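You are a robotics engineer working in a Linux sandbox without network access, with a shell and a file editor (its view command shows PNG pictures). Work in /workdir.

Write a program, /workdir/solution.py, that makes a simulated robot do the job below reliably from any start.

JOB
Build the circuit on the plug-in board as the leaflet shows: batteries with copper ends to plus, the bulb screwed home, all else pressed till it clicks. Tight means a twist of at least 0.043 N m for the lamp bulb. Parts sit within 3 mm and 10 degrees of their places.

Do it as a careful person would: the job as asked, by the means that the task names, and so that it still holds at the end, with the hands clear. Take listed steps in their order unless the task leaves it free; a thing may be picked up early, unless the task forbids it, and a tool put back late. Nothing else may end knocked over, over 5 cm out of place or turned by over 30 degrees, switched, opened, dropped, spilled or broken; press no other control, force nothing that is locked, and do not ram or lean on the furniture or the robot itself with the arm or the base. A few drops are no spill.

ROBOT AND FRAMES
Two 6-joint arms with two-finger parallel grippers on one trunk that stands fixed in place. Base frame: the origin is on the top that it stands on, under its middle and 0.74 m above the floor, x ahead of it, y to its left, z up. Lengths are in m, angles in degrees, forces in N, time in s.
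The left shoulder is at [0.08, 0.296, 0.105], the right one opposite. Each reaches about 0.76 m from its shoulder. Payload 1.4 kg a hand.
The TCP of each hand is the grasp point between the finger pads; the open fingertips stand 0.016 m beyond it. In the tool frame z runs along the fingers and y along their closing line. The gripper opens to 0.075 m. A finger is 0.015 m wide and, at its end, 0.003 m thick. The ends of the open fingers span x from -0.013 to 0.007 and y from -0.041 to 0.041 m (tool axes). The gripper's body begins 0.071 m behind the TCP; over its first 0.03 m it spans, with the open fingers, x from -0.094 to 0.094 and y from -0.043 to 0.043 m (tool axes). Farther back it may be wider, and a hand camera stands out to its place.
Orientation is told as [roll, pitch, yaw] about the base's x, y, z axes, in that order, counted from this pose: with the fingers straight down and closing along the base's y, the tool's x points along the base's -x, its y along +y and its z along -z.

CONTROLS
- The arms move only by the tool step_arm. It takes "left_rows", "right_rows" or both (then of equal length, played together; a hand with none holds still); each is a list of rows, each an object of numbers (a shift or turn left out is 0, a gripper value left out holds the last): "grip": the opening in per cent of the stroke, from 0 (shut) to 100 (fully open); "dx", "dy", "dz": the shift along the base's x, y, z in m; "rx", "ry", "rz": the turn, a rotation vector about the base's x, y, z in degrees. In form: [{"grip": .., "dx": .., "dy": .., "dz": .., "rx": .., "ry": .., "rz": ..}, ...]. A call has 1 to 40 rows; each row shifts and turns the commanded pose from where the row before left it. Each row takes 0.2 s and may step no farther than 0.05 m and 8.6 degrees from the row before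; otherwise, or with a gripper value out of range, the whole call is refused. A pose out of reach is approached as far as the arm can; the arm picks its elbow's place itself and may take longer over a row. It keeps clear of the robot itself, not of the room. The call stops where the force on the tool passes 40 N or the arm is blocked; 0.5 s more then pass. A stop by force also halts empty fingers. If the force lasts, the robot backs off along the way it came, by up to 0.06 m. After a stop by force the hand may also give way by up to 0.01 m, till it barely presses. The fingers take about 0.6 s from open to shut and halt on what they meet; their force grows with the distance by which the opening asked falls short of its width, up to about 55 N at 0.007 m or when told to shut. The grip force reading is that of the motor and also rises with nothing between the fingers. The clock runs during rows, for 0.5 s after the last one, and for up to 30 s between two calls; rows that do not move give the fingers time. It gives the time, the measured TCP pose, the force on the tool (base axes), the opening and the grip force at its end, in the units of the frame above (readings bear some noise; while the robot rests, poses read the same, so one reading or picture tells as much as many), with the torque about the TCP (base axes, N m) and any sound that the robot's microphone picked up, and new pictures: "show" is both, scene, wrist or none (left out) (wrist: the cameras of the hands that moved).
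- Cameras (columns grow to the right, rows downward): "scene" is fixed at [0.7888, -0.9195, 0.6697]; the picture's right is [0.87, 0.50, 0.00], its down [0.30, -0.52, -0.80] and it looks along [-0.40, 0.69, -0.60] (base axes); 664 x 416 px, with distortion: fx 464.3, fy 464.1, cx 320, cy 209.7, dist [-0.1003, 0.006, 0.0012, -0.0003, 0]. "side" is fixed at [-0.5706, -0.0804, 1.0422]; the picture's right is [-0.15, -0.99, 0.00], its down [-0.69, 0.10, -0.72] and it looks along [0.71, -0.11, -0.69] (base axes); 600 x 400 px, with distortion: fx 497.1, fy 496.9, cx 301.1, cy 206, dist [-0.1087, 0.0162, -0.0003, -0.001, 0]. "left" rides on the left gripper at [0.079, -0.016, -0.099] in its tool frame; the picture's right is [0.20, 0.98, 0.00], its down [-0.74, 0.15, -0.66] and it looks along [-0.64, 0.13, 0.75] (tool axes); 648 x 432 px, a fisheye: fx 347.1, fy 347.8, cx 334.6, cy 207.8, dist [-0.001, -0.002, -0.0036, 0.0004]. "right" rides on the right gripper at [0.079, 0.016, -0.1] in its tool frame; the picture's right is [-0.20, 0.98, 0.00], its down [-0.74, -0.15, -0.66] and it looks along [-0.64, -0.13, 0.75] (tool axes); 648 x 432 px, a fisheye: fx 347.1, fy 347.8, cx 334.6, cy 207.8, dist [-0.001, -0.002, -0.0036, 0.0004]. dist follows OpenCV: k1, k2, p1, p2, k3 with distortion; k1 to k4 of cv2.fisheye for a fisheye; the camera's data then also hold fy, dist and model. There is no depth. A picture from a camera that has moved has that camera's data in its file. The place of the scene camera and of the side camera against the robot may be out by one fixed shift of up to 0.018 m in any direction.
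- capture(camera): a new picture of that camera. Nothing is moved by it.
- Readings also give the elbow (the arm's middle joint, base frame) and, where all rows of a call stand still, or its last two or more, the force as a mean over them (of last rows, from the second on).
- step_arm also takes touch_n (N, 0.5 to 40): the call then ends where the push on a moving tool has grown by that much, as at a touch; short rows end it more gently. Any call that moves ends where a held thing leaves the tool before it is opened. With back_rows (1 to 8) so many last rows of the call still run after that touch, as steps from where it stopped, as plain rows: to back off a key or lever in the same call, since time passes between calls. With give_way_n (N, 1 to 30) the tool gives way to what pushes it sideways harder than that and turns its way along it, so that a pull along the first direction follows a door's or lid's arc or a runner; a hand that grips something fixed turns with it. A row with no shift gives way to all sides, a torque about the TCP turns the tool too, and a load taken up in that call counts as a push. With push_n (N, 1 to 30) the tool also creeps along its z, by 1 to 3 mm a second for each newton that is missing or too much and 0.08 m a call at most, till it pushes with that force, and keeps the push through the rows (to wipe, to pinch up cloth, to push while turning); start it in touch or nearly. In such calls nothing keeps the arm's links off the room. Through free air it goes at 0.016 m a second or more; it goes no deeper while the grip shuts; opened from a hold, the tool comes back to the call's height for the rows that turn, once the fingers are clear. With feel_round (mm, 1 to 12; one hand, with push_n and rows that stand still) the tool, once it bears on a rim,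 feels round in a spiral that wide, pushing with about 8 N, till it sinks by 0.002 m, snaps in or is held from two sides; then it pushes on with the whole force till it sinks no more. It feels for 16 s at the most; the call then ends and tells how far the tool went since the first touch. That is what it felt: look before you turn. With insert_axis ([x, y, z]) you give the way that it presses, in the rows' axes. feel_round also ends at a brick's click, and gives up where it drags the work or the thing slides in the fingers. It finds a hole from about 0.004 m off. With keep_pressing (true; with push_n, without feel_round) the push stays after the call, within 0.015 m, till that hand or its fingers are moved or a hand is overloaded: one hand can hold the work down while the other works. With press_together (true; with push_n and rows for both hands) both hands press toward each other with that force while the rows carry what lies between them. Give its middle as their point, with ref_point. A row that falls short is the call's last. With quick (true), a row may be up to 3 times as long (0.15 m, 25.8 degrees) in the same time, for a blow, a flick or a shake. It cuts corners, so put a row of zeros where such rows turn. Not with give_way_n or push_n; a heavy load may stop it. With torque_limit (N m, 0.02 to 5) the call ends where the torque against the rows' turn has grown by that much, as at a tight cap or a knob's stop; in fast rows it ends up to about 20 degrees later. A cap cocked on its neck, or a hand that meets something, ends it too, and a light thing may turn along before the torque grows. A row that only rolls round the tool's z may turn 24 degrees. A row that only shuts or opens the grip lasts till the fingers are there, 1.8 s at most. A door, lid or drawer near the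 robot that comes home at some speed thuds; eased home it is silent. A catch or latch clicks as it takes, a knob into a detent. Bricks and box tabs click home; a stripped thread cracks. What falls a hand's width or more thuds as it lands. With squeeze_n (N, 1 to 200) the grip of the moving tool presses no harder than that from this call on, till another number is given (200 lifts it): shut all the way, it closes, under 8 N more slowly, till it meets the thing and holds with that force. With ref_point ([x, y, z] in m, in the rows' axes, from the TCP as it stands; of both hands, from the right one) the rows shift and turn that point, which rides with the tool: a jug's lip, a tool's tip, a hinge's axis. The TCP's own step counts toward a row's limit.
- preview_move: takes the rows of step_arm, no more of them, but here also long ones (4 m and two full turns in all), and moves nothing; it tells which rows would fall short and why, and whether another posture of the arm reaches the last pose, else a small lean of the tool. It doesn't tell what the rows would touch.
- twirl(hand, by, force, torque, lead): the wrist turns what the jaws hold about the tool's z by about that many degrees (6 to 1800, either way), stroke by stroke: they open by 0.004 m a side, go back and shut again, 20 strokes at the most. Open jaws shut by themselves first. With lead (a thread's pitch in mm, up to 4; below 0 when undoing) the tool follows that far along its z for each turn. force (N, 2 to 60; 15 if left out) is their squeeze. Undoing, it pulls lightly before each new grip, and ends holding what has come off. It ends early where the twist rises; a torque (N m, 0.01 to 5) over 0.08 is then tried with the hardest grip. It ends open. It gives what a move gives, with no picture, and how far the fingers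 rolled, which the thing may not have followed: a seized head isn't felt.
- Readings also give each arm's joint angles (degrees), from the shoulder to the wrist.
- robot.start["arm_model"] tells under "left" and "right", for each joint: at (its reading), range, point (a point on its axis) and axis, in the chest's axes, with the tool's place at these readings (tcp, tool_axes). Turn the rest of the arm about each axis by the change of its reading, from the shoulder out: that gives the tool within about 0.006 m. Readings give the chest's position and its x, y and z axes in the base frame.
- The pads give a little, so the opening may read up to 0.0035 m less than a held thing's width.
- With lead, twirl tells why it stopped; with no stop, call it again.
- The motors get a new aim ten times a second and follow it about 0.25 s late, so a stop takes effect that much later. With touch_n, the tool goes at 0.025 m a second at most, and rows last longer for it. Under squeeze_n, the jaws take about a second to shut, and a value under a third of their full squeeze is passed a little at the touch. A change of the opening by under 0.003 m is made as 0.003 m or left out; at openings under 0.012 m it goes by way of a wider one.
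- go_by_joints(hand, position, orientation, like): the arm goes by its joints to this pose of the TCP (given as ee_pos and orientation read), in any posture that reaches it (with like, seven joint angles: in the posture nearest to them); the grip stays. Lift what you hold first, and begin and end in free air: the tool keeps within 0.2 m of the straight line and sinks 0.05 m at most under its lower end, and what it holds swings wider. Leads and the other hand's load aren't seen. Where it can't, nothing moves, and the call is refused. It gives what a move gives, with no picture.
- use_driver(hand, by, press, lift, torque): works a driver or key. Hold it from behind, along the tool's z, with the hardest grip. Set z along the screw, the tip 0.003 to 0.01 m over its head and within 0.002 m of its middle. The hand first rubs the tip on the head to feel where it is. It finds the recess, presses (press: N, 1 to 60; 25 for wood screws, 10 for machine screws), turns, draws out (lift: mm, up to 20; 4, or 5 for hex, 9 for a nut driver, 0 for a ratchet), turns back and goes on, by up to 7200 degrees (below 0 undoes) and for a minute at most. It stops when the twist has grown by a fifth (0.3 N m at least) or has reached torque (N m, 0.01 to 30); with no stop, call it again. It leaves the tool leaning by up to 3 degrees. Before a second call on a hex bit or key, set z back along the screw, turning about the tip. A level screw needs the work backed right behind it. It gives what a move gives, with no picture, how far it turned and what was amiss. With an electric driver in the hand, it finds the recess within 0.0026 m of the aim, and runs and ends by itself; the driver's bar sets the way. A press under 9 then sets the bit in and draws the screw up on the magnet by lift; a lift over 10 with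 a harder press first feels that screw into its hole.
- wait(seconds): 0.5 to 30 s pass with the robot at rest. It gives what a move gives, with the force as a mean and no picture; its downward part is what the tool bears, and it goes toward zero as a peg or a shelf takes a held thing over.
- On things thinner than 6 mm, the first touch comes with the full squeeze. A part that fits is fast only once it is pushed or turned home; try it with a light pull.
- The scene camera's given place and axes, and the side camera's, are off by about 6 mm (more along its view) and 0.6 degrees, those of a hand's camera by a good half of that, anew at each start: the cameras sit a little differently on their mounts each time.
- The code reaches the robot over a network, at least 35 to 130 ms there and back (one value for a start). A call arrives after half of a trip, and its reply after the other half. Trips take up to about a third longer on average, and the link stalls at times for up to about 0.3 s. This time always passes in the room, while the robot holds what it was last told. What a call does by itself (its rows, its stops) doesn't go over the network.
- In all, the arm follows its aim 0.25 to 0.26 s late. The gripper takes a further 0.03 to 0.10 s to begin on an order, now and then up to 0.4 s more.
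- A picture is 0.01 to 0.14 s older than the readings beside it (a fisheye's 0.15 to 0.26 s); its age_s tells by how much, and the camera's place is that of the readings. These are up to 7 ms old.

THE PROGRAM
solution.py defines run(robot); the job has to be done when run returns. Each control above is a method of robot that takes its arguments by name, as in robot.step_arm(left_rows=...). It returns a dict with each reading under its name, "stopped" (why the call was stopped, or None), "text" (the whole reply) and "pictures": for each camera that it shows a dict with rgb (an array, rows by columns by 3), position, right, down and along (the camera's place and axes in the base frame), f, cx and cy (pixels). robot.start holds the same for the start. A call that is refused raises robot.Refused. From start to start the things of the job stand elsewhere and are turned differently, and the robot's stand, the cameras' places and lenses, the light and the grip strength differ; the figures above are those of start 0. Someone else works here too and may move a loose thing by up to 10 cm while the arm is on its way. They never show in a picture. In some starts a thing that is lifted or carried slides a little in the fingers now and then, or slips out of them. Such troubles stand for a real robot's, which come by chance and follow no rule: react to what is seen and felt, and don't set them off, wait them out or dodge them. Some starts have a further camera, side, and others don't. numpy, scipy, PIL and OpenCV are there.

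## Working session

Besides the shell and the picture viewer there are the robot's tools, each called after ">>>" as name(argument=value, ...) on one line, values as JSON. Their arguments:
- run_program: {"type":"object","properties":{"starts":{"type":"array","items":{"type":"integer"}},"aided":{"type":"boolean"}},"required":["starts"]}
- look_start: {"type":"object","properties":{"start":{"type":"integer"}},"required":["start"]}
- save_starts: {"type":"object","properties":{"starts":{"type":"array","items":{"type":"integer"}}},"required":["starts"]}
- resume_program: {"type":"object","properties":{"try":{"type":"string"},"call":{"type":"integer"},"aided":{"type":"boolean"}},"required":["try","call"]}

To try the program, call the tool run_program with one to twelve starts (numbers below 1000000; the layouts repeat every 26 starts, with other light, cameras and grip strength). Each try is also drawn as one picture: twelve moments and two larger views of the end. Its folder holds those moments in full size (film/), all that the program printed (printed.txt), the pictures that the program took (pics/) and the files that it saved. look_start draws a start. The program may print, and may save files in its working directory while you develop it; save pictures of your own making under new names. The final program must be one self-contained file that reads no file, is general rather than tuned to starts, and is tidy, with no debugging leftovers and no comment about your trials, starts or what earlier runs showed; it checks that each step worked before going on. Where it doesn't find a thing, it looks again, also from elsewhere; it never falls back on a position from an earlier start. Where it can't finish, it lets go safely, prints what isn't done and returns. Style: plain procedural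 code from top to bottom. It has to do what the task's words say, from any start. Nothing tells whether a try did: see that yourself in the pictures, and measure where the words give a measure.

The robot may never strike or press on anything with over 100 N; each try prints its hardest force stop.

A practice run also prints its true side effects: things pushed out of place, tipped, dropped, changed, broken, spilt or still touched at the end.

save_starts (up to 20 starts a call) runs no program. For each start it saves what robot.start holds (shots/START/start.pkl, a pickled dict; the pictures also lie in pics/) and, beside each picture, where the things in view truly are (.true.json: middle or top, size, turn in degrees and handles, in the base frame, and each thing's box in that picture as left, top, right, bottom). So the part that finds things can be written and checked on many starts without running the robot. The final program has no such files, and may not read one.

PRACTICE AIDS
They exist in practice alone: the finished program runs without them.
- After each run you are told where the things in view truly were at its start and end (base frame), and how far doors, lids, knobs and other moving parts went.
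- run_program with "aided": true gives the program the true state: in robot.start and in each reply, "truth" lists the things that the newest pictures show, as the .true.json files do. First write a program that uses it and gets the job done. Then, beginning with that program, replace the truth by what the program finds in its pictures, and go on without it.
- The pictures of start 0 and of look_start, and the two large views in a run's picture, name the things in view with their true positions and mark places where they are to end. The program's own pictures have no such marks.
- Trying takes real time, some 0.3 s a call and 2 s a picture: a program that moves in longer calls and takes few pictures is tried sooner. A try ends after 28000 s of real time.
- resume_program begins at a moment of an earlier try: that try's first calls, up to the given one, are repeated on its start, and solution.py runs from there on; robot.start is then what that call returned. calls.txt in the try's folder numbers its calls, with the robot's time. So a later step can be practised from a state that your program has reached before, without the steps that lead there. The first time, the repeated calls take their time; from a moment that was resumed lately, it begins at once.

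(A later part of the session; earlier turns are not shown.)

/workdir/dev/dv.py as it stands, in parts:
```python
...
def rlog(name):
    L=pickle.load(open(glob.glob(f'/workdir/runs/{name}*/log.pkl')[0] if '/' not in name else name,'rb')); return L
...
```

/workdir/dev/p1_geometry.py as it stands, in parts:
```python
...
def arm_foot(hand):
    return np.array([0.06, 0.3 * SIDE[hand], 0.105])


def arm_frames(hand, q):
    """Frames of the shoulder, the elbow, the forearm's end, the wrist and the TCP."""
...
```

```bash
cd /workdir/dev; cat resume.py drop.py tail.py wraps.py nn.sh ed.py; cat dv.py
```

```text
def run(robot):
    """dev: goes on from a checkpoint named in resume.txt; second word = last step"""
    path, *rest = open('/workdir/dev/resume.txt').read().split()
    if path == '-':
        job = new_job(robot); arm = survey(job); job.board.sure = True; first = 0
    else:
        job = restore(robot, path); arm = max(job.arms.values(), key=lambda a: len(a.sightings)); first = getattr(job, 'step', 0)
        job.lost = getattr(job, 'lost', []); job.board.sure = True
        for a in job.arms.values(): a.slack = 0.
        for t in job.things:
            for k, v in dict(sure=False, home=False, seated=False, presses=0, origin=(t.pose, t.base), failed=[]).items():
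                if not hasattr(t, k): setattr(t, k, v)
    job.step = first - 1
    for kind, x, y, z in STEPS[first:int(rest[0]) + 1]:
        install(job, arm, kind, shift(x / 1000, y / 1000, (BOARD_TOP + z) / 1000))
    job.step += 1; checkpoint(job, 'end')
    travel(job, arm, raised_posture(arm))


DROP = eval(open('/workdir/dev/drop.txt').read())
_travel = travel
def travel(job, arm, goal):
    if held(job, arm) and DROP.get(job.step) and goal is not None:
        modes = DROP[job.step]; mode = modes.pop(0); path = route(job, arm, goal)
        if mode == 'mid': move(job, arm, (arm.q + path[0]) / 2 if len(path) == 1 else path[0], pace=0.04)
        if mode == 'hover': move(job, arm, *path, pace=0.04)
        note('DROP', mode, arm.pose[:3, 3] * 1e3)
        job.robot.step_arm(**{arm.hand + '_rows': [{'grip': 60}, {}]})
        play(job, arm, [{'dz': 0.01}, {'grip': 0}])
    _travel(job, arm, goal)


# ======== dev tail
import pickle as _pk, time as _tm, traceback as _tb
np.set_printoptions(precision=2, suppress=True, linewidth=170)
_U = np.array([1e3, 1e3, 1e3, 57.3, 57.3, 57.3])
LOG = []; JOB = []
def _snap():
    if not JOB: return None
    j = JOB[0]
    return dict(things=[(t.kind, place(t), None if t.base is None else getattr(t.base, 'kind', 'tool')) for t in j.things], errors={h: a.errors.copy() for h, a in j.arms.items()}, mount={h: a.mount for h, a in j.arms.items()}, cameras=dict(j.cameras))
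def note(*a):
    s = ' '.join(str(np.round(x, 2)) if isinstance(x, (float, np.floating, np.ndarray)) else str(x) for x in a)
    open('notes.txt', 'a').write('%d t%.0f %s\n' % (len(LOG), JOB[0].reading['time_s'] if JOB else 0, s))
class _Proxy:
    def __init__(s, r): s.r = r; s.start = r.start; s.Refused = r.Refused
    def __getattr__(s, n):
        def f(**kw):
            import sys
            st = []; fr = sys._getframe(1)
            while fr and len(st) < 7: st.append(fr.f_code.co_name); fr = fr.f_back
            sn = _snap(); r = getattr(s.r, n)(**kw); r2 = dict(r)
            if r.get('pictures'): r2['pictures'] = {c: dict(p, rgb=cv2.imencode('.png', p['rgb'])[1]) for c, p in r['pictures'].items()}
            LOG.append((n, '<'.join(st), kw, r2, sn))
            ex = {k: v for k, v in r.items() if not k.startswith(('left_', 'right_', 'chest', 'right joints', 'left joints')) and k not in ('text', 'pictures', 'truth', 'time_s') and not k.startswith('stopped in') and v}
            if ex: note('   !', '<'.join(st[:4]), ex)
            return r
        return f
def _wrap(name, show):
    g = globals()
    if name not in g: return
    f = g[name]
    def w(*a, **k):
        try: r = f(*a, **k)
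        except Trouble as e: note(name, 'Trouble:', e); raise
        s = show(r, *a, **k)
        if s is not None: note(name, *s)
        return r
    g[name] = w
def checkpoint(job, name):
    d = dict(vars(job)); d.pop('robot'); d['reading'] = {k: v for k, v in d['reading'].items() if k != 'pictures'}
    _pk.dump(d, open('cp_%s.pkl' % name, 'wb')); note('checkpoint', name)
def restore(robot, path):
    job = SimpleNamespace(robot=robot, **_pk.load(open(glob_one(path), 'rb'))); JOB[:] = [job]
    if 'left_ee_pos' in robot.start: take_reading(job, robot.start)
    job.sounds = ''
    for a in job.arms.values(): a.aim = a.q
    return job
def glob_one(p):
    import glob; return sorted(glob.glob('/workdir/runs/' + p))[-1]
_new_job = new_job
def new_job(robot): JOB[:] = [_new_job(robot)]; return JOB[0]
exec(open('/workdir/dev/wraps.py').read())
_run = run
def run(robot):
    t0 = _tm.time(); c0 = _tm.process_time()
    try: _run(_Proxy(robot))
    except Exception:
        print(_tb.format_exc()[-900:])
        if JOB: checkpoint(JOB[0], 'fail')
    finally:
        LOG.append(('end', '', {}, {}, _snap()))
        _pk.dump(LOG, open('log.pkl', 'wb')); _pk.dump({k: v for k, v in robot.start.items() if k != 'pictures'}, open('start.pkl', 'wb'))
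        if JOB: _pk.dump({h: (a.sightings, a.errors, a.mount) for h, a in JOB[0].arms.items()}, open('cal.pkl', 'wb'))
        print('calls', len(LOG), 'pics', sum(l[0] == 'capture' for l in LOG), 'real %.0f cpu %.0f' % (_tm.time() - t0, _tm.process_time() - c0))
def _f(r): return ('None',) if r is None else (r.pose[:3,3]*1e3, heading(r.pose), 'share', r.share, r.count, 'col', r.colour)
def _pre(name, show):
    g = globals(); f = g[name]
    def w(*a, **k):
        ctx = show(*a, **k)
        try: r = f(*a, **k)
        except Trouble as e: note(name, 'Trouble:', e); raise
        s = ctx(r)
        if s is not None: note(name, *s)
        return r
    g[name] = w
def _ob(job, seat, pose):
    d = difference(job.board.pose @ seat, pose); R = job.board.pose[:3, :3].T
    return np.r_[R @ d[:3], R @ d[3:]] * _U
_wrap('detect', lambda r, view, members, *a, **k: ([n for n in SHAPES if SHAPES[n] is members[0][1]][0], 'wrist' if view.fisheye else 'fixed', *_f(r)))
_wrap('learn', lambda r, job, arm, view, thing, found: (thing.kind, *_f(found), arm.errors[:6]))
_pre('follow', lambda job, view, thing: (lambda r, b=thing.pose: (thing.kind, 'None') if r is None else (thing.kind, to_vector(inverse(b) @ r.pose) * _U, r.share, r.count, r.colour, 'z', r.pose[2, 3] * 1e3)))
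_pre('refit_part', lambda job, view, part, frame, doubt, span=0: (lambda r, b=place(part): None if span or doubt is ASTRAY or doubt is SLIPPED else (part.kind, 'F' if doubt is FIRM else 'S' if doubt is SLIPPED else '', np.r_[frame[:3,:3].T @ difference(b, r.pose)[:3], frame[:3,:3].T @ difference(b, r.pose)[3:]] * _U, r.share, r.count, r.colour)))
_wrap('plan_grip', lambda r, job, arm, part, *a: None if r is None else (part.kind, 'slant', slant(place(part) @ r.skew @ r.tool), 'skew', heading(r.skew), 'cost', r.cost, 'w', r.width * 1e3, 'way', r.way * 1e3))
_pre('take', lambda job, arm, part, grip: (lambda r: (part.kind, 'gap', arm.gap * 1e3, 'miss', to_vector(inverse(grip.tool) @ inverse(part.pose)) * _U)))
_pre('insert', lambda job, arm, part, goal: (lambda r: (part.kind, 'slant', slant(arm.pose), _ob(job, goal, place(part)), 'F', np.array(job.reading[arm.hand + '_force']))))
_pre('press_home', lambda job, arm, part, seat: (lambda r, b=arm.pose: (part.kind, r, _ob(job, seat, place(part))[:3], 'turn', difference(b, arm.pose)[3:] * 57.3, 'F', np.array(job.reading[arm.hand + '_force']))))
_pre('screw_home', lambda job, arm, part, seat: (lambda r: (r,)))
def _mv(job, arm, *p, **k):
    import sys
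    who = sys._getframe(2).f_code.co_name
    def after(r):
        if who in ('press_home',) or who == 'insert' and k.get('touching'):
            return (who, 'z', arm.pose[2, 3] * 1e3, 'sl', slant(arm.pose), 'n', len(p), 'F', np.array(job.reading[arm.hand + '_force']), 'T', np.array(job.reading[arm.hand + '_ft_torque']))
    return after
_pre('move', _mv)
def _inst(job, arm, kind, seat):
    job.step = getattr(job, 'step', -1) + 1; checkpoint(job, 'step%d' % job.step); job.step += 0
    return lambda r: (kind, 'DONE' if r else 'FAILED')
_pre('install', _inst)
_pre('advance', lambda *a: lambda r: (r,))
_pre('twist', lambda job, arm, bulb, leg: (lambda r, h=(inverse(job.board.pose) @ place(bulb))[2, 3] - .043: ('h', h * 1e3, leg, r, 'Tz', job.reading[arm.hand + '_ft_torque'][2])))
_wrap('patches', lambda r, job, arm, view, kind, near: (kind, 'wrist' if view.fisheye else 'fixed', len(r), *[np.round(p * 1e3) for p in r[:4]]))
_wrap('identify', lambda r, job, view, part, spot, seat: (part.kind, r, place(part)[:3, 3] * 1e3, 'tilt', np.degrees(np.arccos(np.clip(place(part)[2, 2], -1, 1))), getattr(part.base, 'kind', None)))
_wrap('set_down', lambda r, job, arm, part, *a: (part.kind, place(part)[:3, 3] * 1e3))
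#!/bin/bash
# nn.sh run [from pattern]
cd /workdir/runs/$1* ; sed -n "/${2:-.}/,\$p" notes.txt | sed "s/the force on the tool changed by as much as was asked; the commanded pose now lies on the row's line, as far along as the tool got/TOUCH/g; s/  */ /g; s/\[ /[/g" | cut -c1-${3:-190}
def sub(f,a,b,n=1):
    f='/workdir/dev/'+f if not f.startswith('/') else f
    s=open(f).read(); assert s.count(a)>=1,(f,a); open(f,'w').write(s.replace(a,b,n))
# dev helpers on top of the parts
import glob,pickle,time
for f in sorted(glob.glob('/workdir/dev/p[0-9]*_*.py')): exec(compile(open(f).read(),f,'exec'))
from v import grid,lab,up,log as runlog
np.set_printoptions(precision=4,suppress=True,linewidth=170)
U=np.array([1e3,1e3,1e3,57.3,57.3,57.3])
def rpose(r,h):
    T=shift(*r[h+'_ee_pos']); T[:3,:3]=Rotation.from_euler('xyz',r[h+'_orientation'],degrees=True).as_matrix(); return T@FINGERS_DOWN
X0=np.array([2.1405,0.4502,-0.0379,0.1803,3.5667,-4.8143,0.0009,0.0006,-0.0023,0.0003,0.0041,0.0034])
def views(n,X=X0,h='right'):
    out=[]; last=None
    for nm,t,k,r in runlog(n):
        if nm!='capture' and h+'_ee_pos' in r: last=r
        if h in r.get('pictures',{}):
            p=r['pictures'][h]; T=rpose(last,h); M=inverse(T)@given_pose(p)@from_vector(X[6:]); q=joint_angles(h,T)
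            Tt=tool_pose(h,q+X[:6]); g=last[h+'_finger_gap']; v=make_view(p,Tt@M,hand_shapes(Tt,g)); v.tool=Tt;v.tag=t;v.q=q;v.M=M;v.gap=g; out.append(v)
    return out
def draw(v,group,others=(),at=None,r=None,size=450,edges=False):
    b=outline(v,group,others,spacing=2.)
    if at is None: lo,hi=(b.pixels.min(0),b.pixels.max(0)) if len(b.pixels) else (np.zeros(2),v.size); c=(lo+hi)/2; w=(hi-lo).max()/2+12
    else: c=project(v,at); w=r/np.linalg.norm(at-v.pose[:3,3])*v.focal[0]
    s=size/2/w; A=np.array([[s,0,size/2-s*c[0]],[0,s,size/2-s*c[1]]]); im=cv2.warpAffine(np.ascontiguousarray(v.rgb[:,:,::-1]).astype('u1'),A,(size,size),flags=cv2.INTER_CUBIC)
    for u in b.pixels: cv2.circle(im,tuple(np.int32((A@[*u,1])*16)),14,(255,0,255),-1,cv2.LINE_AA,4)
    return lab(im,getattr(v,'tag',''))
I4=np.eye(4)
def cost(v,T,shape,doubt,others=(),reaches=(3,2)):
    r=fit(v,T,[(I4,shape)],doubt,others,reaches); b=outline(v,[(r.pose,shape)],others,spacing=1.5)
    if len(b.points)<5: return 0,0,r.pose
    o,s=find_edges(v,b,2.5); w=np.clip((s-.15)/.3,0,1); return (w*np.minimum(o*o,2.)+(1-w)*2).sum(),len(o),r.pose
def tune(make,P,vs,T,doubt,others=(),steps=(1,.5,.25),first=(10,6,3,2)):
    P=dict(P); Ts=[fit(v,T,[(I4,make(**P))],doubt,others,first).pose for v in vs]
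    def tot(P):
        sh=make(**P); o=[cost(v,t,sh,doubt,others) for v,t in zip(vs,Ts)]; return sum(a[0] for a in o)/sum(a[1] for a in o),[a[2] for a in o]
    best,Ts=tot(P)
    for st in steps:
        for k in P:
            for sg in (1,-1):
                moved=False
                while True:
                    Q=dict(P);Q[k]+=sg*st; c,t=tot(Q)
                    if c<best-1e-4: best,P,moved=c,Q,True; tn=t
                    else: break
                if moved: Ts=tn; break
    print('%.3f'%best,P); print(np.round([to_vector(inverse(T)@t)*U for t in Ts],1)); return P,Ts
def rlog(name):
    L=pickle.load(open(glob.glob(f'/workdir/runs/{name}*/log.pkl')[0] if '/' not in name else name,'rb')); return L
def rviews(name):
    """index -> view as the program believed it"""
    L=rlog(name); out={}; last=pickle.load(open(glob.glob(f'/workdir/runs/{name}*/start.pkl')[0],'rb'))
    for i,(n,st,kw,r,sn) in enumerate(L):
        if 'right_ee_pos' in r: last=r
        if sn is None: continue
        for c,p in (r.get('pictures') or {}).items():
            p=dict(p,rgb=cv2.imdecode(p['rgb'],1))
            if c in SIDE:
                q=joint_angles(c,read_tool(last,c)); T=true_tool(c,q,sn['errors'][c]); g=last[c+'_finger_gap']
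                v=make_view(p,T@sn['mount'][c]@from_vector(sn['errors'][c][8:14]),hand_shapes(T,g)); v.tool=T; v.q=q; v.gap=g
            else: v=make_view(p,sn['cameras'][c])
            v.tag='%d %s'%(i+1,st.replace('look<','').replace('w<','')[:40]); v.before=sn['things']; v.after=L[i+1][4]['things']; v.cam=c; out[i+1]=v
    return out
def show(v,things=None,scale=1.):
    im=up(np.ascontiguousarray(v.rgb[:,:,::-1]).astype('u1'),scale); things=v.after if things is None else things
    if things:
        b=outline(v,[(T,SHAPES[k]) for k,T,_ in things],spacing=3/scale)
        for u in b.pixels: cv2.circle(im,tuple(np.int32(((u+.5)*scale-.5)*16)),10,(255,0,255),-1,cv2.LINE_AA,4)
    return lab(im,v.tag)
def crop(v,at,r=0.05,size=430,things=None,over=True):
    things=v.after if things is None else things
    return draw(v,[(T,SHAPES[k]) for k,T,_ in things] if over else [(shift(z=-5),SHAPES['link'])],at=at,r=r,size=size)
def where(v,kind,base='tool'): return [T for k,T,b in v.after if k==kind and b==base][0]
def tune2(make,P,cases,steps=(.8,.4,.2),reach=2.5):
    """cases: (view, pose, kind, others); make(**P)->dict kind->shape"""
    P=dict(P)
    def tot(P):
        S=make(**P); a=n=0
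        for v,T,k,oth in cases:
            b=outline(v,[(T,S[k])],oth,spacing=1.5)
            if len(b.points)<5: continue
            o,s=find_edges(v,b,reach); w=np.clip((s-.15)/.3,0,1); a+=(w*np.minimum(o*o,2.)+(1-w)*2).sum(); n+=len(o)
        return a/n
    best=tot(P); print('start %.3f'%best)
    for st in steps:
      for rep in range(2):
        for k in P:
            for sg in (1,-1):
                moved=False
                while True:
                    Q=dict(P);Q[k]=round(Q[k]+sg*st,2)
                    try: c=tot(Q)
                    except Exception: break
                    if c<best-3e-4: best,P,moved=c,Q,True
                    else: break
                if moved: break
    print('%.3f'%best,P); return P
def residuals(v,T,shape,oth):
    b=outline(v,[(T,shape)],oth,spacing=1.5); o,s=find_edges(v,b,4); mm=o*np.linalg.norm(b.points-v.pose[:3,3],axis=1)/v.focal[0]*1e3
    p=carry(inverse(T),b.points)*1e3; eye=carry(inverse(T),v.pose[:3,3]); p[:,0]*=np.sign(eye[0]); p[:,1]*=np.sign(eye[1])
    n3=sight_lines(v,b.pixels+b.normals)-sight_lines(v,b.pixels); n3=n3@T[:3,:3]*(np.sign(eye[0]),np.sign(eye[1]),1); n3/=np.linalg.norm(n3,axis=1)[:,None]
    out={}
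    for c,pp,n,m,ss in zip(b.colours,p,n3,mm,s):
        body=abs(pp[0])>23 or (abs(pp[1])>9.5 and pp[2]<20.01 and NAMES[c]==shape[0].colour)
        d=('near' if n[0]>0 else 'far') if abs(n[1])<.6 else ('camside' if n[1]>0 else 'offside')
        key=('B' if body else NAMES[c][:3])+'-'+d+(('-lo' if pp[2]<2 else '-hi' if pp[2]>18 else '-v') if body else '')
        out.setdefault(key,[]).append((m,ss))
    return ' '.join('%s %.1f(%d,%.1f)'%(k,np.median([a for a,b in x]),len(x),np.median([b for a,b in x])) for k,x in sorted(out.items()) if len(x)>7)
def cp(path): return SimpleNamespace(robot=None,**pickle.load(open(sorted(glob.glob('/workdir/runs/'+path))[-1],'rb')))
```

>>> resume_program(try="024_start118", call=20)

```text
start 118: the program ran to its end; ended at 438 s after 277 calls; force stops 0; side effects: none; picture: runs/025_start118/film.png
truly, at the start (base frame, m): circuit board middle [0.273, -0.326, 0.02], turned -98.0 degrees; battery middle [0.19, -0.725, 0.023], turned -122.0 degrees; battery middle [0.227, -0.749, 0.023], turned -122.0 degrees; switch block middle [0.239, -0.603, 0.035], turned -83.0 degrees; link block middle [0.174, -0.122, 0.03], turned -97.0 degrees; lamp block middle [0.23, -0.524, 0.036], turned -83.0 degrees; motor block middle [0.227, -0.058, 0.048], turned -97.0 degrees; link block middle [0.309, -0.514, 0.03], turned -83.0 degrees; link block middle [0.319, -0.594, 0.03], turned -83.0 degrees; buzzer block middle [0.263, -0.133, 0.035], turned -97.0 degrees; lamp bulb middle [0.097, 0.077, 0.03], turned -81.0 degrees; toy propeller middle [0.151, 0.081, 0.023], turned -81.0 degrees; leaflet middle [0.504, -0.21, 0.133], turned -92.0 degrees; small block holder middle [0.223, -0.093, 0.013], turned -97.0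 degrees; large block holder middle [0.274, -0.559, 0.013], turned -83.0 degrees; bulb holder middle [0.132, 0.083, 0.011], turned -81.0 degrees
truly, at the end (base frame, m): circuit board middle [0.273, -0.325, 0.02], turned -98.0 degrees; battery middle [0.343, -0.322, 0.033], turned -97.0 degrees; battery middle [0.351, -0.26, 0.034], turned -99.0 degrees; switch block middle [0.332, -0.402, 0.031], turned -97.0 degrees; link block middle [0.285, 0.059, 0.011], turned -100.0 degrees; lamp block middle [0.289, -0.376, 0.032], turned -98.0 degrees; motor block middle [0.227, -0.058, 0.048], turned -97.0 degrees; link block middle [0.309, -0.514, 0.03], turned -83.0 degrees; link block middle [0.319, -0.594, 0.03], turned -83.0 degrees; buzzer block middle [0.263, -0.133, 0.035], turned -97.0 degrees; lamp bulb middle [0.097, 0.077, 0.03], turned -81.0 degrees; toy propeller middle [0.151, 0.081, 0.023], turned -81.0 degrees
the battery slipped out; trying again
the battery slipped out; trying again
the battery couldn't be gripped; trying again
the switch slipped out; trying again
the lamp slipped out; trying again
the lamp isn't where it was; trying again
the lamp couldn't be gripped; trying again
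the link slipped out; trying again
the link can't be gripped; trying again
the link can't be gripped; trying again
the link can't be gripped; trying again
the link can't be gripped; trying again
the link can't be gripped; trying again
the link can't be gripped; trying again
the link can't be gripped; trying again
the link can't be gripped; trying again
the link can't be gripped; trying again
the link can't be gripped; trying again
the link can't be gripped; trying again
the link can't be gripped; trying again
calls 278 pics 70 real 598 cpu 53
```

```bash
cd /workdir/dev; ./nn.sh 025 . 170 | grep -v "refit_part\|follow\| move " | head -120
```

```text
0 t39 checkpoint step0
2 t42 learn battery holder [214.47 -733.18 -2.7 ] -122.11 share 0.71 241 col 0.89 [0. 0.21 0.61 -0.95 -3.51 3. ]
2 t42 plan_grip battery slant 5.13 skew 0.0 cost 10.39 w 13.5 way [-2.21 1.54 30. ]
2 t42 plan_grip battery slant 10.12 skew 0.0 cost 13.02 w 13.5 way [-4.47 2.95 30. ]
10 t52 take battery gap 13.3 miss [-0.51 0. 0.11 -0. -0.05 0. ]
12 t56 DROP mid [352.42 -525.15 122.38]
14 t59 insert Trouble: the battery slipped out
14 t59 advance Trouble: the battery slipped out
16 t62 patches battery wrist 3 [379. -508. 0.] [581. -308. 0.] [709. -334. 0.]
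18 t63 patches battery wrist 5 [379. -508. 0.] [598. -303. 0.] [748. -332. 0.] [784. -265. 0.]
18 t63 identify battery True [385.16 -504.35 6.71] tilt 2.57 None
18 t63 plan_grip battery slant 2.57 skew 0.0 cost 6.59 w 13.5 way [-1.33 -0.19 30. ]
25 t72 take battery gap 13.3 miss [-1.11 0. 1.54 0. 0.05 0. ]
33 t85 insert battery slant 0.57 [0.4 0.73 5.93 0.01 -0.25 -0.1 ] F [0.3 -0.4 0.8]
34 t85 ! play<move<w<press_home {'heard': 'snap'}
35 t87 press_home battery True [1.35 -0.39 -1.07] turn [0.03 0.38 -0.03] F [-1.1 1.1 0.8]
38 t90 advance True
38 t90 install battery DONE
38 t90 checkpoint step1
38 t90 plan_grip battery slant 9.11 skew 0.0 cost 12.34 w 13.5 way [-4.05 2.59 30. ]
45 t99 take battery gap 12.9 miss [-2.19 0. 1.43 -0. 0.07 -0. ]
47 t105 DROP hover [353.55 -251.96 80.74]
49 t108 insert Trouble: the battery slipped out
49 t108 advance Trouble: the battery slipped out
51 t112 patches battery wrist 2 [357. -241. 23.] [544. 1. 0.]
53 t113 patches battery wrist 4 [355. -242. 23.] [710. -498. 0.] [518. -34. -0.] [529. 4. 0.]
53 t113 identify battery True [356.93 -250.43 30.79] tilt 1.2 None
53 t113 plan_grip battery slant 1.2 skew 0.0 cost 4.93 w 13.5 way [-0.48 0.41 30. ]
62 t126 take Trouble: the battery couldn't be gripped
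62 t126 advance Trouble: the battery couldn't be gripped
62 t126 plan_grip battery slant 1.43 skew 0.0 cost 8.58 w 13.5 way [-0.6 -0.45 30. ]
69 t137 take battery gap 13.3 miss [0.07 0. 0.31 0. 0.11 0. ]
77 t146 insert battery slant 5.1 [-0.55 0. 6.82 0.42 -0.03 0.04] F [0.3 -0.5 1.6]
82 t152 press_home battery False [0.46 -0.74 -0.56] turn [-0.59 0.17 -0.21] F [-1.9 -0.4 -1. ]
85 t155 advance False
85 t155 plan_grip battery slant 0.4 skew 0.0 cost 4.01 w 13.5 way [-0.21 0.02 30. ]
92 t167 take battery gap 13.3 miss [0.18 0. -0.4 0. -0.45 0. ]
97 t172 press_home battery False [0.01 -0.52 1.12] turn [0.44 0.22 0.4 ] F [0.2 -0.1 1.3]
100 t176 advance False
100 t176 plan_grip battery slant 0.35 skew 0.0 cost 3.93 w 13.5 way [-0.18 0.02 30. ]
107 t183 take battery gap 13.3 miss [-1.27 0. 0.09 0. -0.05 0. ]
111 t186 ! play<move<w<press_home {'heard': 'snap'}
112 t188 press_home battery True [-0.34 -1.02 -5.66] turn [0.64 0.94 1.26] F [-1.9 -1.1 -0.3]
115 t191 advance True
115 t191 install battery DONE
115 t191 checkpoint step2
117 t196 learn large holder [277.91 -550.51 2.69] -82.94 share 0.82 624 col 0.83 [0. 0.2 0.66 -0.97 -3.52 2.91]
117 t196 plan_grip switch slant 0.32 skew 0.0 cost 2.25 w 22.0 way [0.06 0.16 30. ]
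124 t204 take switch gap 21.1 miss [0.05 0. 1.75 0. 0.19 0. ]
125 t206 DROP lift [243.24 -595.33 76.15]
127 t209 insert Trouble: the switch slipped out
127 t209 advance Trouble: the switch slipped out
129 t210 patches switch wrist 1 [244. -598. 27.]
131 t212 patches switch wrist 1 [245. -595. 27.]
131 t212 identify switch True [243.92 -593.18 27.42] tilt 0.27 large holder
131 t212 plan_grip switch slant 0.27 skew 0.0 cost 2.22 w 22.0 way [0.02 0.14 30. ]
134 t217 detect large holder wrist [279.72 -548.67 0.9 ] -82.56 share 0.58 540 col 0.89
136 t219 detect large holder wrist [278.53 -549.66 0.86] -82.78 share 0.55 594 col 0.83
138 t222 take switch gap 21.5 miss [0.24 0. 1.3 0. 0.19 0. ]
153 t240 insert switch slant 0.11 [0.3 -0.5 2.78 -0.28 -0. -0.02] F [0. 0.4 0.1]
155 t241 ! play<move<w<press_home {'heard': 'snap'}
156 t243 press_home switch True [-0.32 -0.63 0.28] turn [0.01 0.11 -0.01] F [4. -0.2 2.3]
159 t246 advance True
159 t246 install switch DONE
159 t246 checkpoint step3
159 t246 plan_grip lamp slant 0.42 skew 0.0 cost 2.58 w 22.0 way [-0.06 0.21 30. ]
166 t254 take lamp gap 21.1 miss [-1.24 0. 0.94 0. 0.2 0. ]
168 t257 DROP mid [234.24 -517.47 101.01]
170 t260 insert Trouble: the lamp slipped out
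170 t260 advance Trouble: the lamp slipped out
172 t262 patches lamp wrist 1 [212. -704. 0.]
174 t264 patches lamp wrist 3 [254. -604. 27.] [216. -608. 27.] [27. -1011. 0.]
174 t264 identify lamp True [243.31 -593.99 59.13] tilt 175.35 None
174 t264 plan_grip lamp slant 35.0 skew 0.0 cost 104.41 w 50.0 way [0. 0. 30.]
174 t264 plan_grip lamp slant 45.59 skew 0.0 cost 97.39 w 50.0 way [-30.53 -2.41 30. ]
177 t273 take Trouble: the lamp isn't where it was
177 t273 advance Trouble: the lamp isn't where it was
179 t277 patches lamp wrist 6 [207. -546. 27.] [264. -531. 27.] [304. -581. 28.] [209. -707. 0.]
181 t279 patches lamp wrist 2 [260. -533. 27.] [-32. -1004. -0.]
181 t279 identify lamp True [255.1 -538.07 59.97] tilt 178.85 None
181 t279 plan_grip lamp slant 35.0 skew 0.0 cost 104.41 w 50.0 way [0. 0. 30.]
181 t279 plan_grip lamp slant 49.51 skew 0.0 cost 101.44 w 50.0 way [-34.89 -4.17 30. ]
188 t293 take lamp gap 49.1 miss [1.09 0. 0.07 0. 0.28 -0. ]
194 t309 set_down lamp [273.3 90.7 13.32]
194 t309 advance False
196 t312 patches lamp wrist 5 [287. 86. 0.] [271. -32. 26.] [158. 404. 0.] [104. 98. 12.]
198 t314 patches lamp wrist 4 [287. 86. 0.] [271. -31. 26.] [169. 398. -0.] [103. 98. 12.]
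198 t314 identify lamp True [277.06 89.36 12.39] tilt 88.25 None
198 t314 plan_grip lamp slant 38.26 skew 0.0 cost 94.36 w 50.0 way [-0.16 -0.26 30. ]
205 t325 take lamp gap 49.1 miss [0.76 -0. 0.39 0. 0.28 0. ]
213 t337 insert lamp slant 49.96 [-0.79 -0.16 4.99 0.36 -0.12 -0.08] F [0.1 -0.5 1. ]
216 t340 ! play<move<w<let_go {'right hand out of reach, approached as far as the arm can': "row 4 (row 4: the arm would meet the robot's body; short by 0.009 m and 0.0 d
217 t341 detect board wrist None
217 t341 advance False
217 t341 plan_grip lamp slant 0.29 skew 0.0 cost 3.84 w 22.0 way [0.15 -0.01 30. ]
219 t344 ! play<move<w<travel {'right hand out of reach, approached as far as the arm can': "row 3 (row 3: the arm would meet the robot's body; short by 0.003 m and 7.0 d
221 t345 ! play<move<w<take {'right hand out of reach, approached as far as the arm can': "row 1 (row 1: the arm would meet the robot's body; short by 0.004 m and 8.0 deg
223 t346 ! play<move<w<take {'right hand out of reach, approached as far as the arm can': "row 1 (row 1: the arm would meet the robot's body; short by 0.005 m and 8.0 deg
224 t348 ! play<move<w<slide {'right hand out of reach, approached as far as the arm can': "row 1 (row 1: the arm would meet the robot's body; short by 0.005 m and 8.0 de
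226 t349 ! play<move<w<let_go {'right hand out of reach, approached as far as the arm can': "row 1 (row 1: the arm would meet the robot's body; short by 0.012 m and 0.0 d
226 t350 take Trouble: the lamp couldn't be gripped
226 t350 advance Trouble: the lamp couldn't be gripped
227 t350 ! play<move<w<travel {'right hand out of reach, approached as far as the arm can': "row 1 (row 1: the arm would meet the robot's body; short by 0.007 m and 7.0 d
228 t351 learn board [272.73 -314.68 -2.79] -96.91 share 0.72 1383 col 0.84 [0. 0.36 0.99 -0.75 -3.54 2.73]
228 t351 plan_grip lamp slant 0.36 skew 0.0 cost 4.99 w 22.0 way [0.19 -0.01 30. ]
230 t353 ! play<move<w<travel {'right hand out of reach, approached as far as the arm can': "row 1 (row 1: the arm would meet the robot's body; short by 0.014 m and 4.0 d
232 t354 ! play<move<w<take {'right hand out of reach, approached as far as the arm can': "row 1 (row 1: the arm would meet the robot's body; short by 0.003 m and 7.0 deg
234 t355 ! play<move<w<take {'right hand out of reach, approached as far as the arm can': "row 1 (row 1: the arm would meet the robot's body; short by 0.004 m and 7.0 deg
236 t361 take lamp gap 21.1 miss [0.46 0. -1.3 0. -0.53 0. ]
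238 t362 ! play<move<w<press_home {'heard': 'snap'}
239 t365 press_home lamp True [0.14 -0.57 0.61] turn [-0.09 0.13 -0.31] F [0.1 -0.4 -0.7]
242 t368 advance True
242 t368 install lamp DONE
242 t368 checkpoint step4
244 t370 learn small holder [221.39 -83.96 1.11] -95.88 share 0.88 524 col 0.92 [0. 0.37 1.01 -0.79 -3.55 2.75]
244 t370 plan_grip link slant 0.49 skew 0.0 cost 2.94 w 22.0 way [-0.24 0.09 30. ]
244 t370 plan_grip link slant 0.49 skew 0.0 cost 2.72 w 22.0 way [-0.24 0.09 30. ]
244 t370 plan_grip link slant 0.01 skew 0.0 cost 2.08 w 22.0 way [-0. -0.01 30. ]
251 t378 take link gap 21.1 miss [-0.8 -0. 0.43 0. -0.1 0. ]
253 t383 DROP hover [302.59 -271.78 83.27]
```

View /workdir/runs/025_start118/film.png

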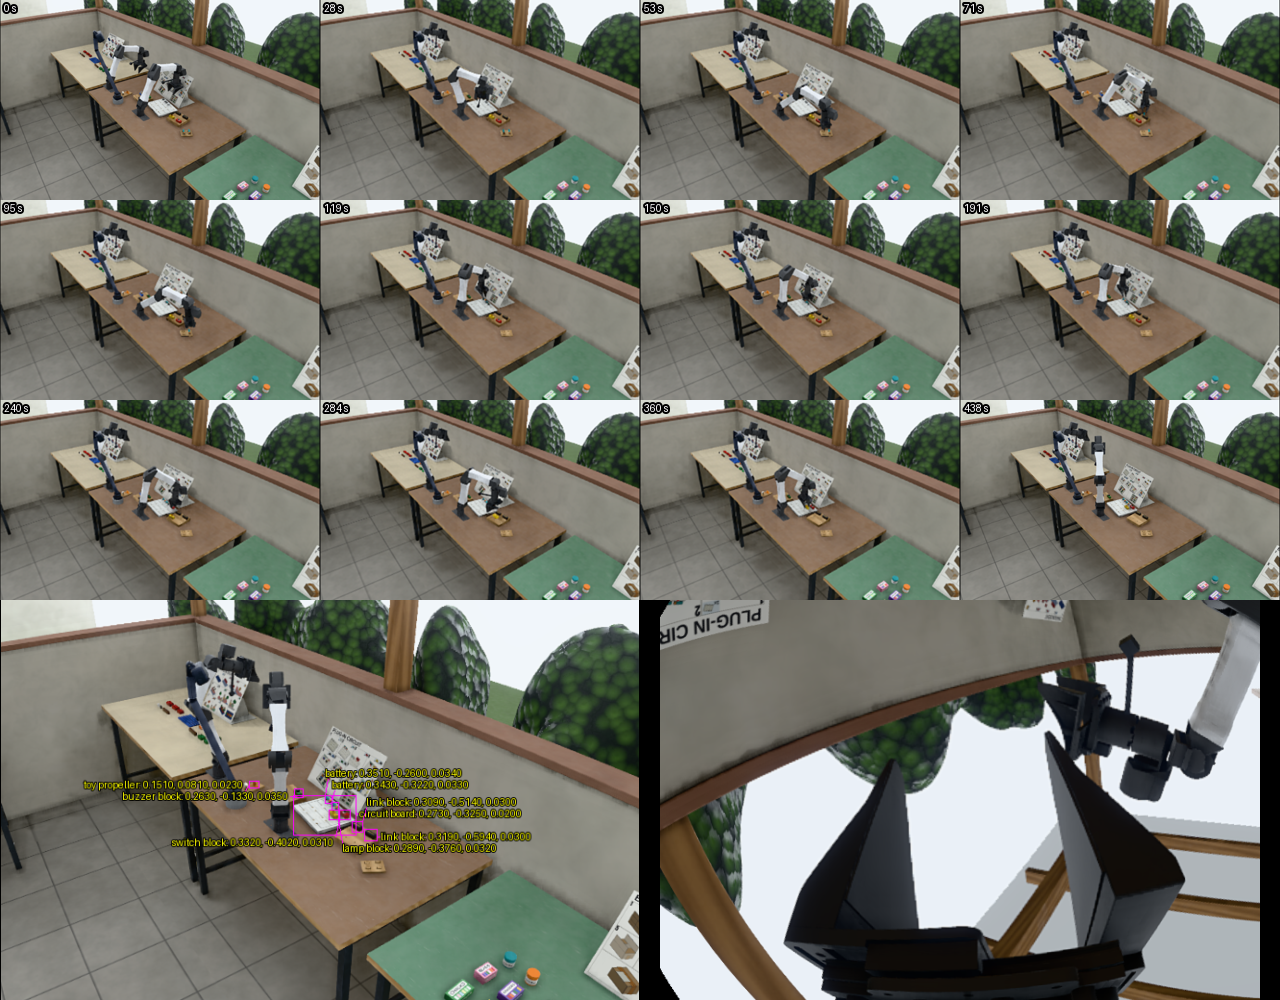

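```bash
cd /workdir/dev; ./nn.sh 025 "DROP hover .302" 250 | grep -v "refit_part\|follow\| move " | head -40; ./nn.sh 025 . 330 | grep "out of reach" | head -4
```

```text
216 t340 ! play<move<w<let_go {'right hand out of reach, approached as far as the arm can': "row 4 (row 4: the arm would meet the robot's body; short by 0.009 m and 0.0 degrees)"}
219 t344 ! play<move<w<travel {'right hand out of reach, approached as far as the arm can': "row 3 (row 3: the arm would meet the robot's body; short by 0.003 m and 7.0 degrees)"}
221 t345 ! play<move<w<take {'right hand out of reach, approached as far as the arm can': "row 1 (row 1: the arm would meet the robot's body; short by 0.004 m and 8.0 degrees)"}
223 t346 ! play<move<w<take {'right hand out of reach, approached as far as the arm can': "row 1 (row 1: the arm would meet the robot's body; short by 0.005 m and 8.0 degrees)"}
```

```bash
cd /workdir/dev; ./nn.sh 025 . 250 | awk '$1>=253' | grep -v "refit_part\|follow\| move " | head -30; python - <<'E'
from dv import *
L=rlog('025')
for i in list(range(205,240))+list(range(268,277)):
    n,st,kw,r,sn=L[i]
    if n=='step_arm':
        print(i+1,st[5:35],len(kw['right_rows']),np.round(r['right_ee_pos'],3),np.round(np.delete(r['right_joint angles'],2),0),str(r.get('stopped'))[:20])
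E
```

```text
253 t383 DROP hover [302.59 -271.78 83.27]
255 t386 insert Trouble: the link slipped out
255 t386 advance Trouble: the link slipped out
257 t389 patches link wrist 8 [265. -276. 22.] [651. -509. 0.] [365. -150. 81.] [688. -152. 0.]
259 t390 patches link wrist 1 [264. -276. 22.]
259 t390 identify link True [269.3 -273.13 34.1 ] tilt 89.46 None
259 t390 plan_grip link slant 30.0 skew 0.0 cost 97.71 w 50.0 way [0. 0. 30.]
259 t390 plan_grip link slant 30.0 skew 0.0 cost 102.29 w 50.0 way [-17.06 3.01 30. ]
259 t390 plan_grip link slant 0.59 skew 0.0 cost 27.35 w 50.0 way [0.31 -0.03 30. ]
266 t402 take link gap 49.1 miss [-0.59 -0. 0.36 0. 0.03 0. ]
272 t414 set_down link [285.37 69.08 12.18]
272 t414 advance False
274 t417 patches link wrist 16 [278. 77. 0.] [75. 359. 0.] [700. -167. 0.] [390. -71. 67.]
276 t418 patches link wrist 11 [279. 78. 0.] [667. 91. 0.] [378. -100. 74.] [715. -168. 0.]
276 t418 identify link True [285.47 70.19 11.78] tilt 93.52 None
276 t418 advance Trouble: the link can't be gripped
276 t418 advance Trouble: the link can't be gripped
276 t418 advance Trouble: the link can't be gripped
276 t418 advance Trouble: the link can't be gripped
276 t418 advance Trouble: the link can't be gripped
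276 t418 advance Trouble: the link can't be gripped
276 t418 advance Trouble: the link can't be gripped
276 t418 advance Trouble: the link can't be gripped
276 t418 advance Trouble: the link can't be gripped
276 t418 advance Trouble: the link can't be gripped
276 t418 advance Trouble: the link can't be gripped
276 t418 advance Trouble: the link can't be gripped
276 t418 install link FAILED
276 t418 checkpoint end
206 move<w<lift<fetch<advance<w 8 [0.29  0.074 0.047] [42. 54. 56. 83. 58. 65.] None
207 move<w<travel<travel<insert<w 18 [ 0.282 -0.374  0.079] [-22. -46. 154.  23.  83. -12.] None
209 move<w<insert<w<advance<w 3 [ 0.284 -0.378  0.061] [-22. -44. 157.  18.  82. -13.] None
211 move<w<insert<w<advance<w 2 [ 0.283 -0.378  0.055] [-23. -43. 158.  17.  82. -13.] None
212 move<w<insert<w<advance<w 2 [ 0.283 -0.379  0.053] [-23. -43. 159.  16.  82. -13.] None
213 move<w<insert<w<advance<w 5 [ 0.283 -0.377  0.043] [-22. -43. 161.  13.  82. -13.] None
214 move<w<slide<advance<w<install 2 [ 0.283 -0.376  0.044] [-22. -43. 162.  13.  82. -13.] None
215 open_to<let_go<leave_in_seat<a 1 [ 0.283 -0.376  0.044] [-22. -43. 162.  13.  82. -13.] None
216 move<w<let_go<leave_in_seat<ad 7 [ 0.263 -0.374  0.058] [-25. -52. 160.  24.  80. -14.] None
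218 open_to<take<w<fetch<advance<w 1 [ 0.263 -0.374  0.058] [-25. -52. 160.  24.  80. -14.] None
219 move<w<travel<travel<take<w 19 [ 0.268 -0.375  0.092] [-24. -61. 159.  24.  81. -14.] None
221 move<w<take<w<fetch<advance 15 [ 0.268 -0.375  0.092] [-24. -61. 159.  24.  81. -14.] None
223 move<w<take<w<fetch<advance 16 [ 0.268 -0.375  0.093] [-24. -61. 159.  24.  81. -14.] None
224 move<w<slide<take<w<fetch 15 [ 0.268 -0.375  0.093] [-24. -61. 159.  24.  81. -14.] None
225 open_to<let_go<take<w<fetch<ad 1 [ 0.268 -0.375  0.093] [-24. -61. 159.  24.  81. -14.] None
226 move<w<let_go<take<w<fetch 4 [ 0.268 -0.375  0.093] [-24. -61. 159.  24.  81. -14.] None
227 move<w<travel<travel<views_fro 9 [ 0.268 -0.375  0.093] [-24. -61. 159.  24.  81. -14.] None
229 open_to<take<w<fetch<advance<w 1 [ 0.268 -0.375  0.093] [-24. -61. 159.  24.  81. -14.] None
230 move<w<travel<travel<take<w 18 [ 0.268 -0.375  0.096] [-24. -62. 159.  24.  81. -14.] None
232 move<w<take<w<fetch<advance 16 [ 0.268 -0.375  0.096] [-24. -62. 159.  24.  81. -14.] None
234 move<w<take<w<fetch<advance 17 [ 0.268 -0.375  0.096] [-24. -62. 159.  24.  81. -14.] None
235 move<w<slide<take<w<fetch 16 [ 0.292 -0.377  0.045] [ -6.  -3. 127.  58.  93. -92.] None
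236 take<w<fetch<advance<w<install 2 [ 0.292 -0.377  0.046] [ -6.  -3. 127.  58.  93. -92.] None
237 move<w<press_home<w<advance<w 3 [ 0.292 -0.375  0.044] [ -6.  -3. 127.  58.  92. -92.] None
238 move<w<press_home<w<advance<w 2 [ 0.292 -0.374  0.043] [ -6.  -3. 127.  58.  92. -92.] None
239 move<w<slide<press_home<w<adva 3 [ 0.292 -0.377  0.045] [ -6.  -3. 127.  58.  93. -92.] None
240 open_to<let_go<leave_in_seat<a 1 [ 0.292 -0.377  0.046] [ -6.  -3. 126.  58.  93. -92.] None
269 move<w<set_down<w<turn_over<fe 3 [0.277 0.063 0.032] [55. 41. 70. 69. 93. 62.] None
270 move<w<slide<set_down<w<turn_o 5 [0.28  0.064 0.021] [54. 42. 71. 67. 92. 62.] None
271 open_to<let_go<set_down<w<turn 1 [0.28  0.064 0.02 ] [54. 42. 71. 67. 92. 61.] None
272 move<w<let_go<set_down<w<turn_ 7 [0.28  0.061 0.047] [54. 41. 66. 74. 92. 61.] None
273 move<w<travel<travel<views_fro 10 [ 0.27  -0.018  0.185] [55. 18. 69. 81. 91. -6.] None
275 move<w<travel<travel<views_fro 2 [ 0.262 -0.01   0.163] [56. 17. 75. 76. 91. -6.] None
277 move<w<travel<travel<run<run 11 [ 0.187 -0.107  0.482] [ 57. -14.  43.  81.  90.  -0.] None
```

```bash
cd /workdir/dev; cat t19.py; python - <<'E'
from dv import *
for q,t in (([-25,-52,160,24,80,-14],'lim'),([-24,-61,159,24,81,-14],'lim'),([-24,-62,159,24,81,-14],'lim'),([-22,-46,154,23,83,-12],'ok'),([-22,-43,162,13,82,-13],'ok'),([-22,-44,157,18,82,-13],'ok')):
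    q=np.array(q,float); q[0]=0; fr=arm_frames('right',q); f=arm_foot('right')
    print(t,[np.round((x[:3,3]-f)[[0,2]]*1e3) for x in fr])
# all postures used in nominal runs
import glob
qs=[]
for r in ('024_start101','024_start106','024_start118','024_start120','020_start0'):
    for n,st,kw,rr,sn in rlog(r):
        if n=='step_arm':
            h='right' if 'right_rows' in kw else 'left'; q=np.delete(rr[h+'_joint angles'],2); fr=arm_frames(h,q); f=arm_foot(h)
            qs.append(np.r_[q,np.linalg.norm(fr[2][:3,3]-f),np.linalg.norm(fr[3][:3,3]-f)])
            if 'body' in rr['text']: print(r,st,q)
qs=np.array(qs); print(qs.min(0),qs.max(0))
E
```

```text
from t12 import *
class R: pass
def fake(i):
    r=R(); r.start=load(i); job=new_job(r); TP=true_poses(i); job.board=new_thing(job,'board',TP['board'])
    arm=job.arms['left' if TP['board'][1,3]>0 else 'right']
    for a in job.arms.values(): a.q=raised_posture(a); a.pose=tool_pose(a.hand,a.q)
    new_thing(job,'leaflet',TP['leaflet'] if 'leaflet' in TP else TP['board']@shift(0,.26))
    for k in SEATS:
        if SEATS[k]:
            h=new_thing(job,k,TP[k])
            for (o,_),(p,*_) in zip(stocked(k)[1:],SEATS[k]): new_thing(job,p,o,h)
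    return job,arm
G=[('battery',-12,69,33.4),('battery',-74,69,33.4),('switch',68,69,22),('lamp',48,23,22),('link',-48,23,22),('link',48,-23,22),('motor',-48,-23,22),('buzzer',48,-69,22),('link',-48,-69,22),('bulb',48,23,48),('propeller',-48,-23,69)]
if __name__=='__main__':
  for i in range(int(sys.argv[1]),26,2):
    job,arm=fake(i); s='%2d'%i; t0=time.time()
    for k,*g in G:
        g=job.board.pose@shift(*np.array(g)/1e3); goals=likenesses(k,g)
        for arm.slack in (0,.004,.009):
            o=[(b,p) for p in job.things if p.kind==k and not p.home and (b:=plan_grip(job,arm,p,goals))]
            if o: break
        if arm.slack: s+=' SLACK%.0f'%(arm.slack*1e3)
        if not o: s+=' %s NONE '%k[:3]; continue
        b,p=min(o,key=lambda x:x[0].cost); w=obstacles(job,arm,[p]); st=plan_setting(w,arm,b.tool,b.opening,goals,200)
        s+=' %s %2.0f/%2.0f%s'%(k[:3],slant(place(p)@b.skew@b.tool),slant(st.goal@b.tool),'L' if b.width>.04 else ' ')
        if k=='battery': s+='s%3.0f c%3.0f'%(heading(b.skew),b.cost)
        put(p,st.goal,job.board); p.home=True
    print(s,'%.0fs'%(time.time()-t0),flush=True)
lim [array([20.,  0.]), array([-188.,  163.]), array([ 64., 144.]), array([119.,  94.]), array([213., -48.])]
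lim [array([20.,  0.]), array([-211.,  128.]), array([ 40., 153.]), array([103., 114.]), array([221., -10.])]
lim [array([20.,  0.]), array([-213.,  124.]), array([ 37., 154.]), array([101., 116.]), array([221.,  -7.])]
ok [array([20.,  0.]), array([-170.,  183.]), array([ 82., 165.]), array([137., 116.]), array([235., -25.])]
ok [array([20.,  0.]), array([-160.,  193.]), array([ 83., 127.]), array([138.,  77.]), array([233., -66.])]
ok [array([20.,  0.]), array([-163.,  190.]), array([ 86., 149.]), array([141., 101.]), array([239., -40.])]
024_start101 play<move<w<travel<views_from<study_board<survey [  5.4 -37.7 135.3  57.6  81.2 -15.7]
[ -79.5     -49.8      27.3       6.7      38.1    -115.1       0.21      0.1883] [ 86.5     71.     148.3     86.5    145.2    117.3      0.5316   0.5867]
```

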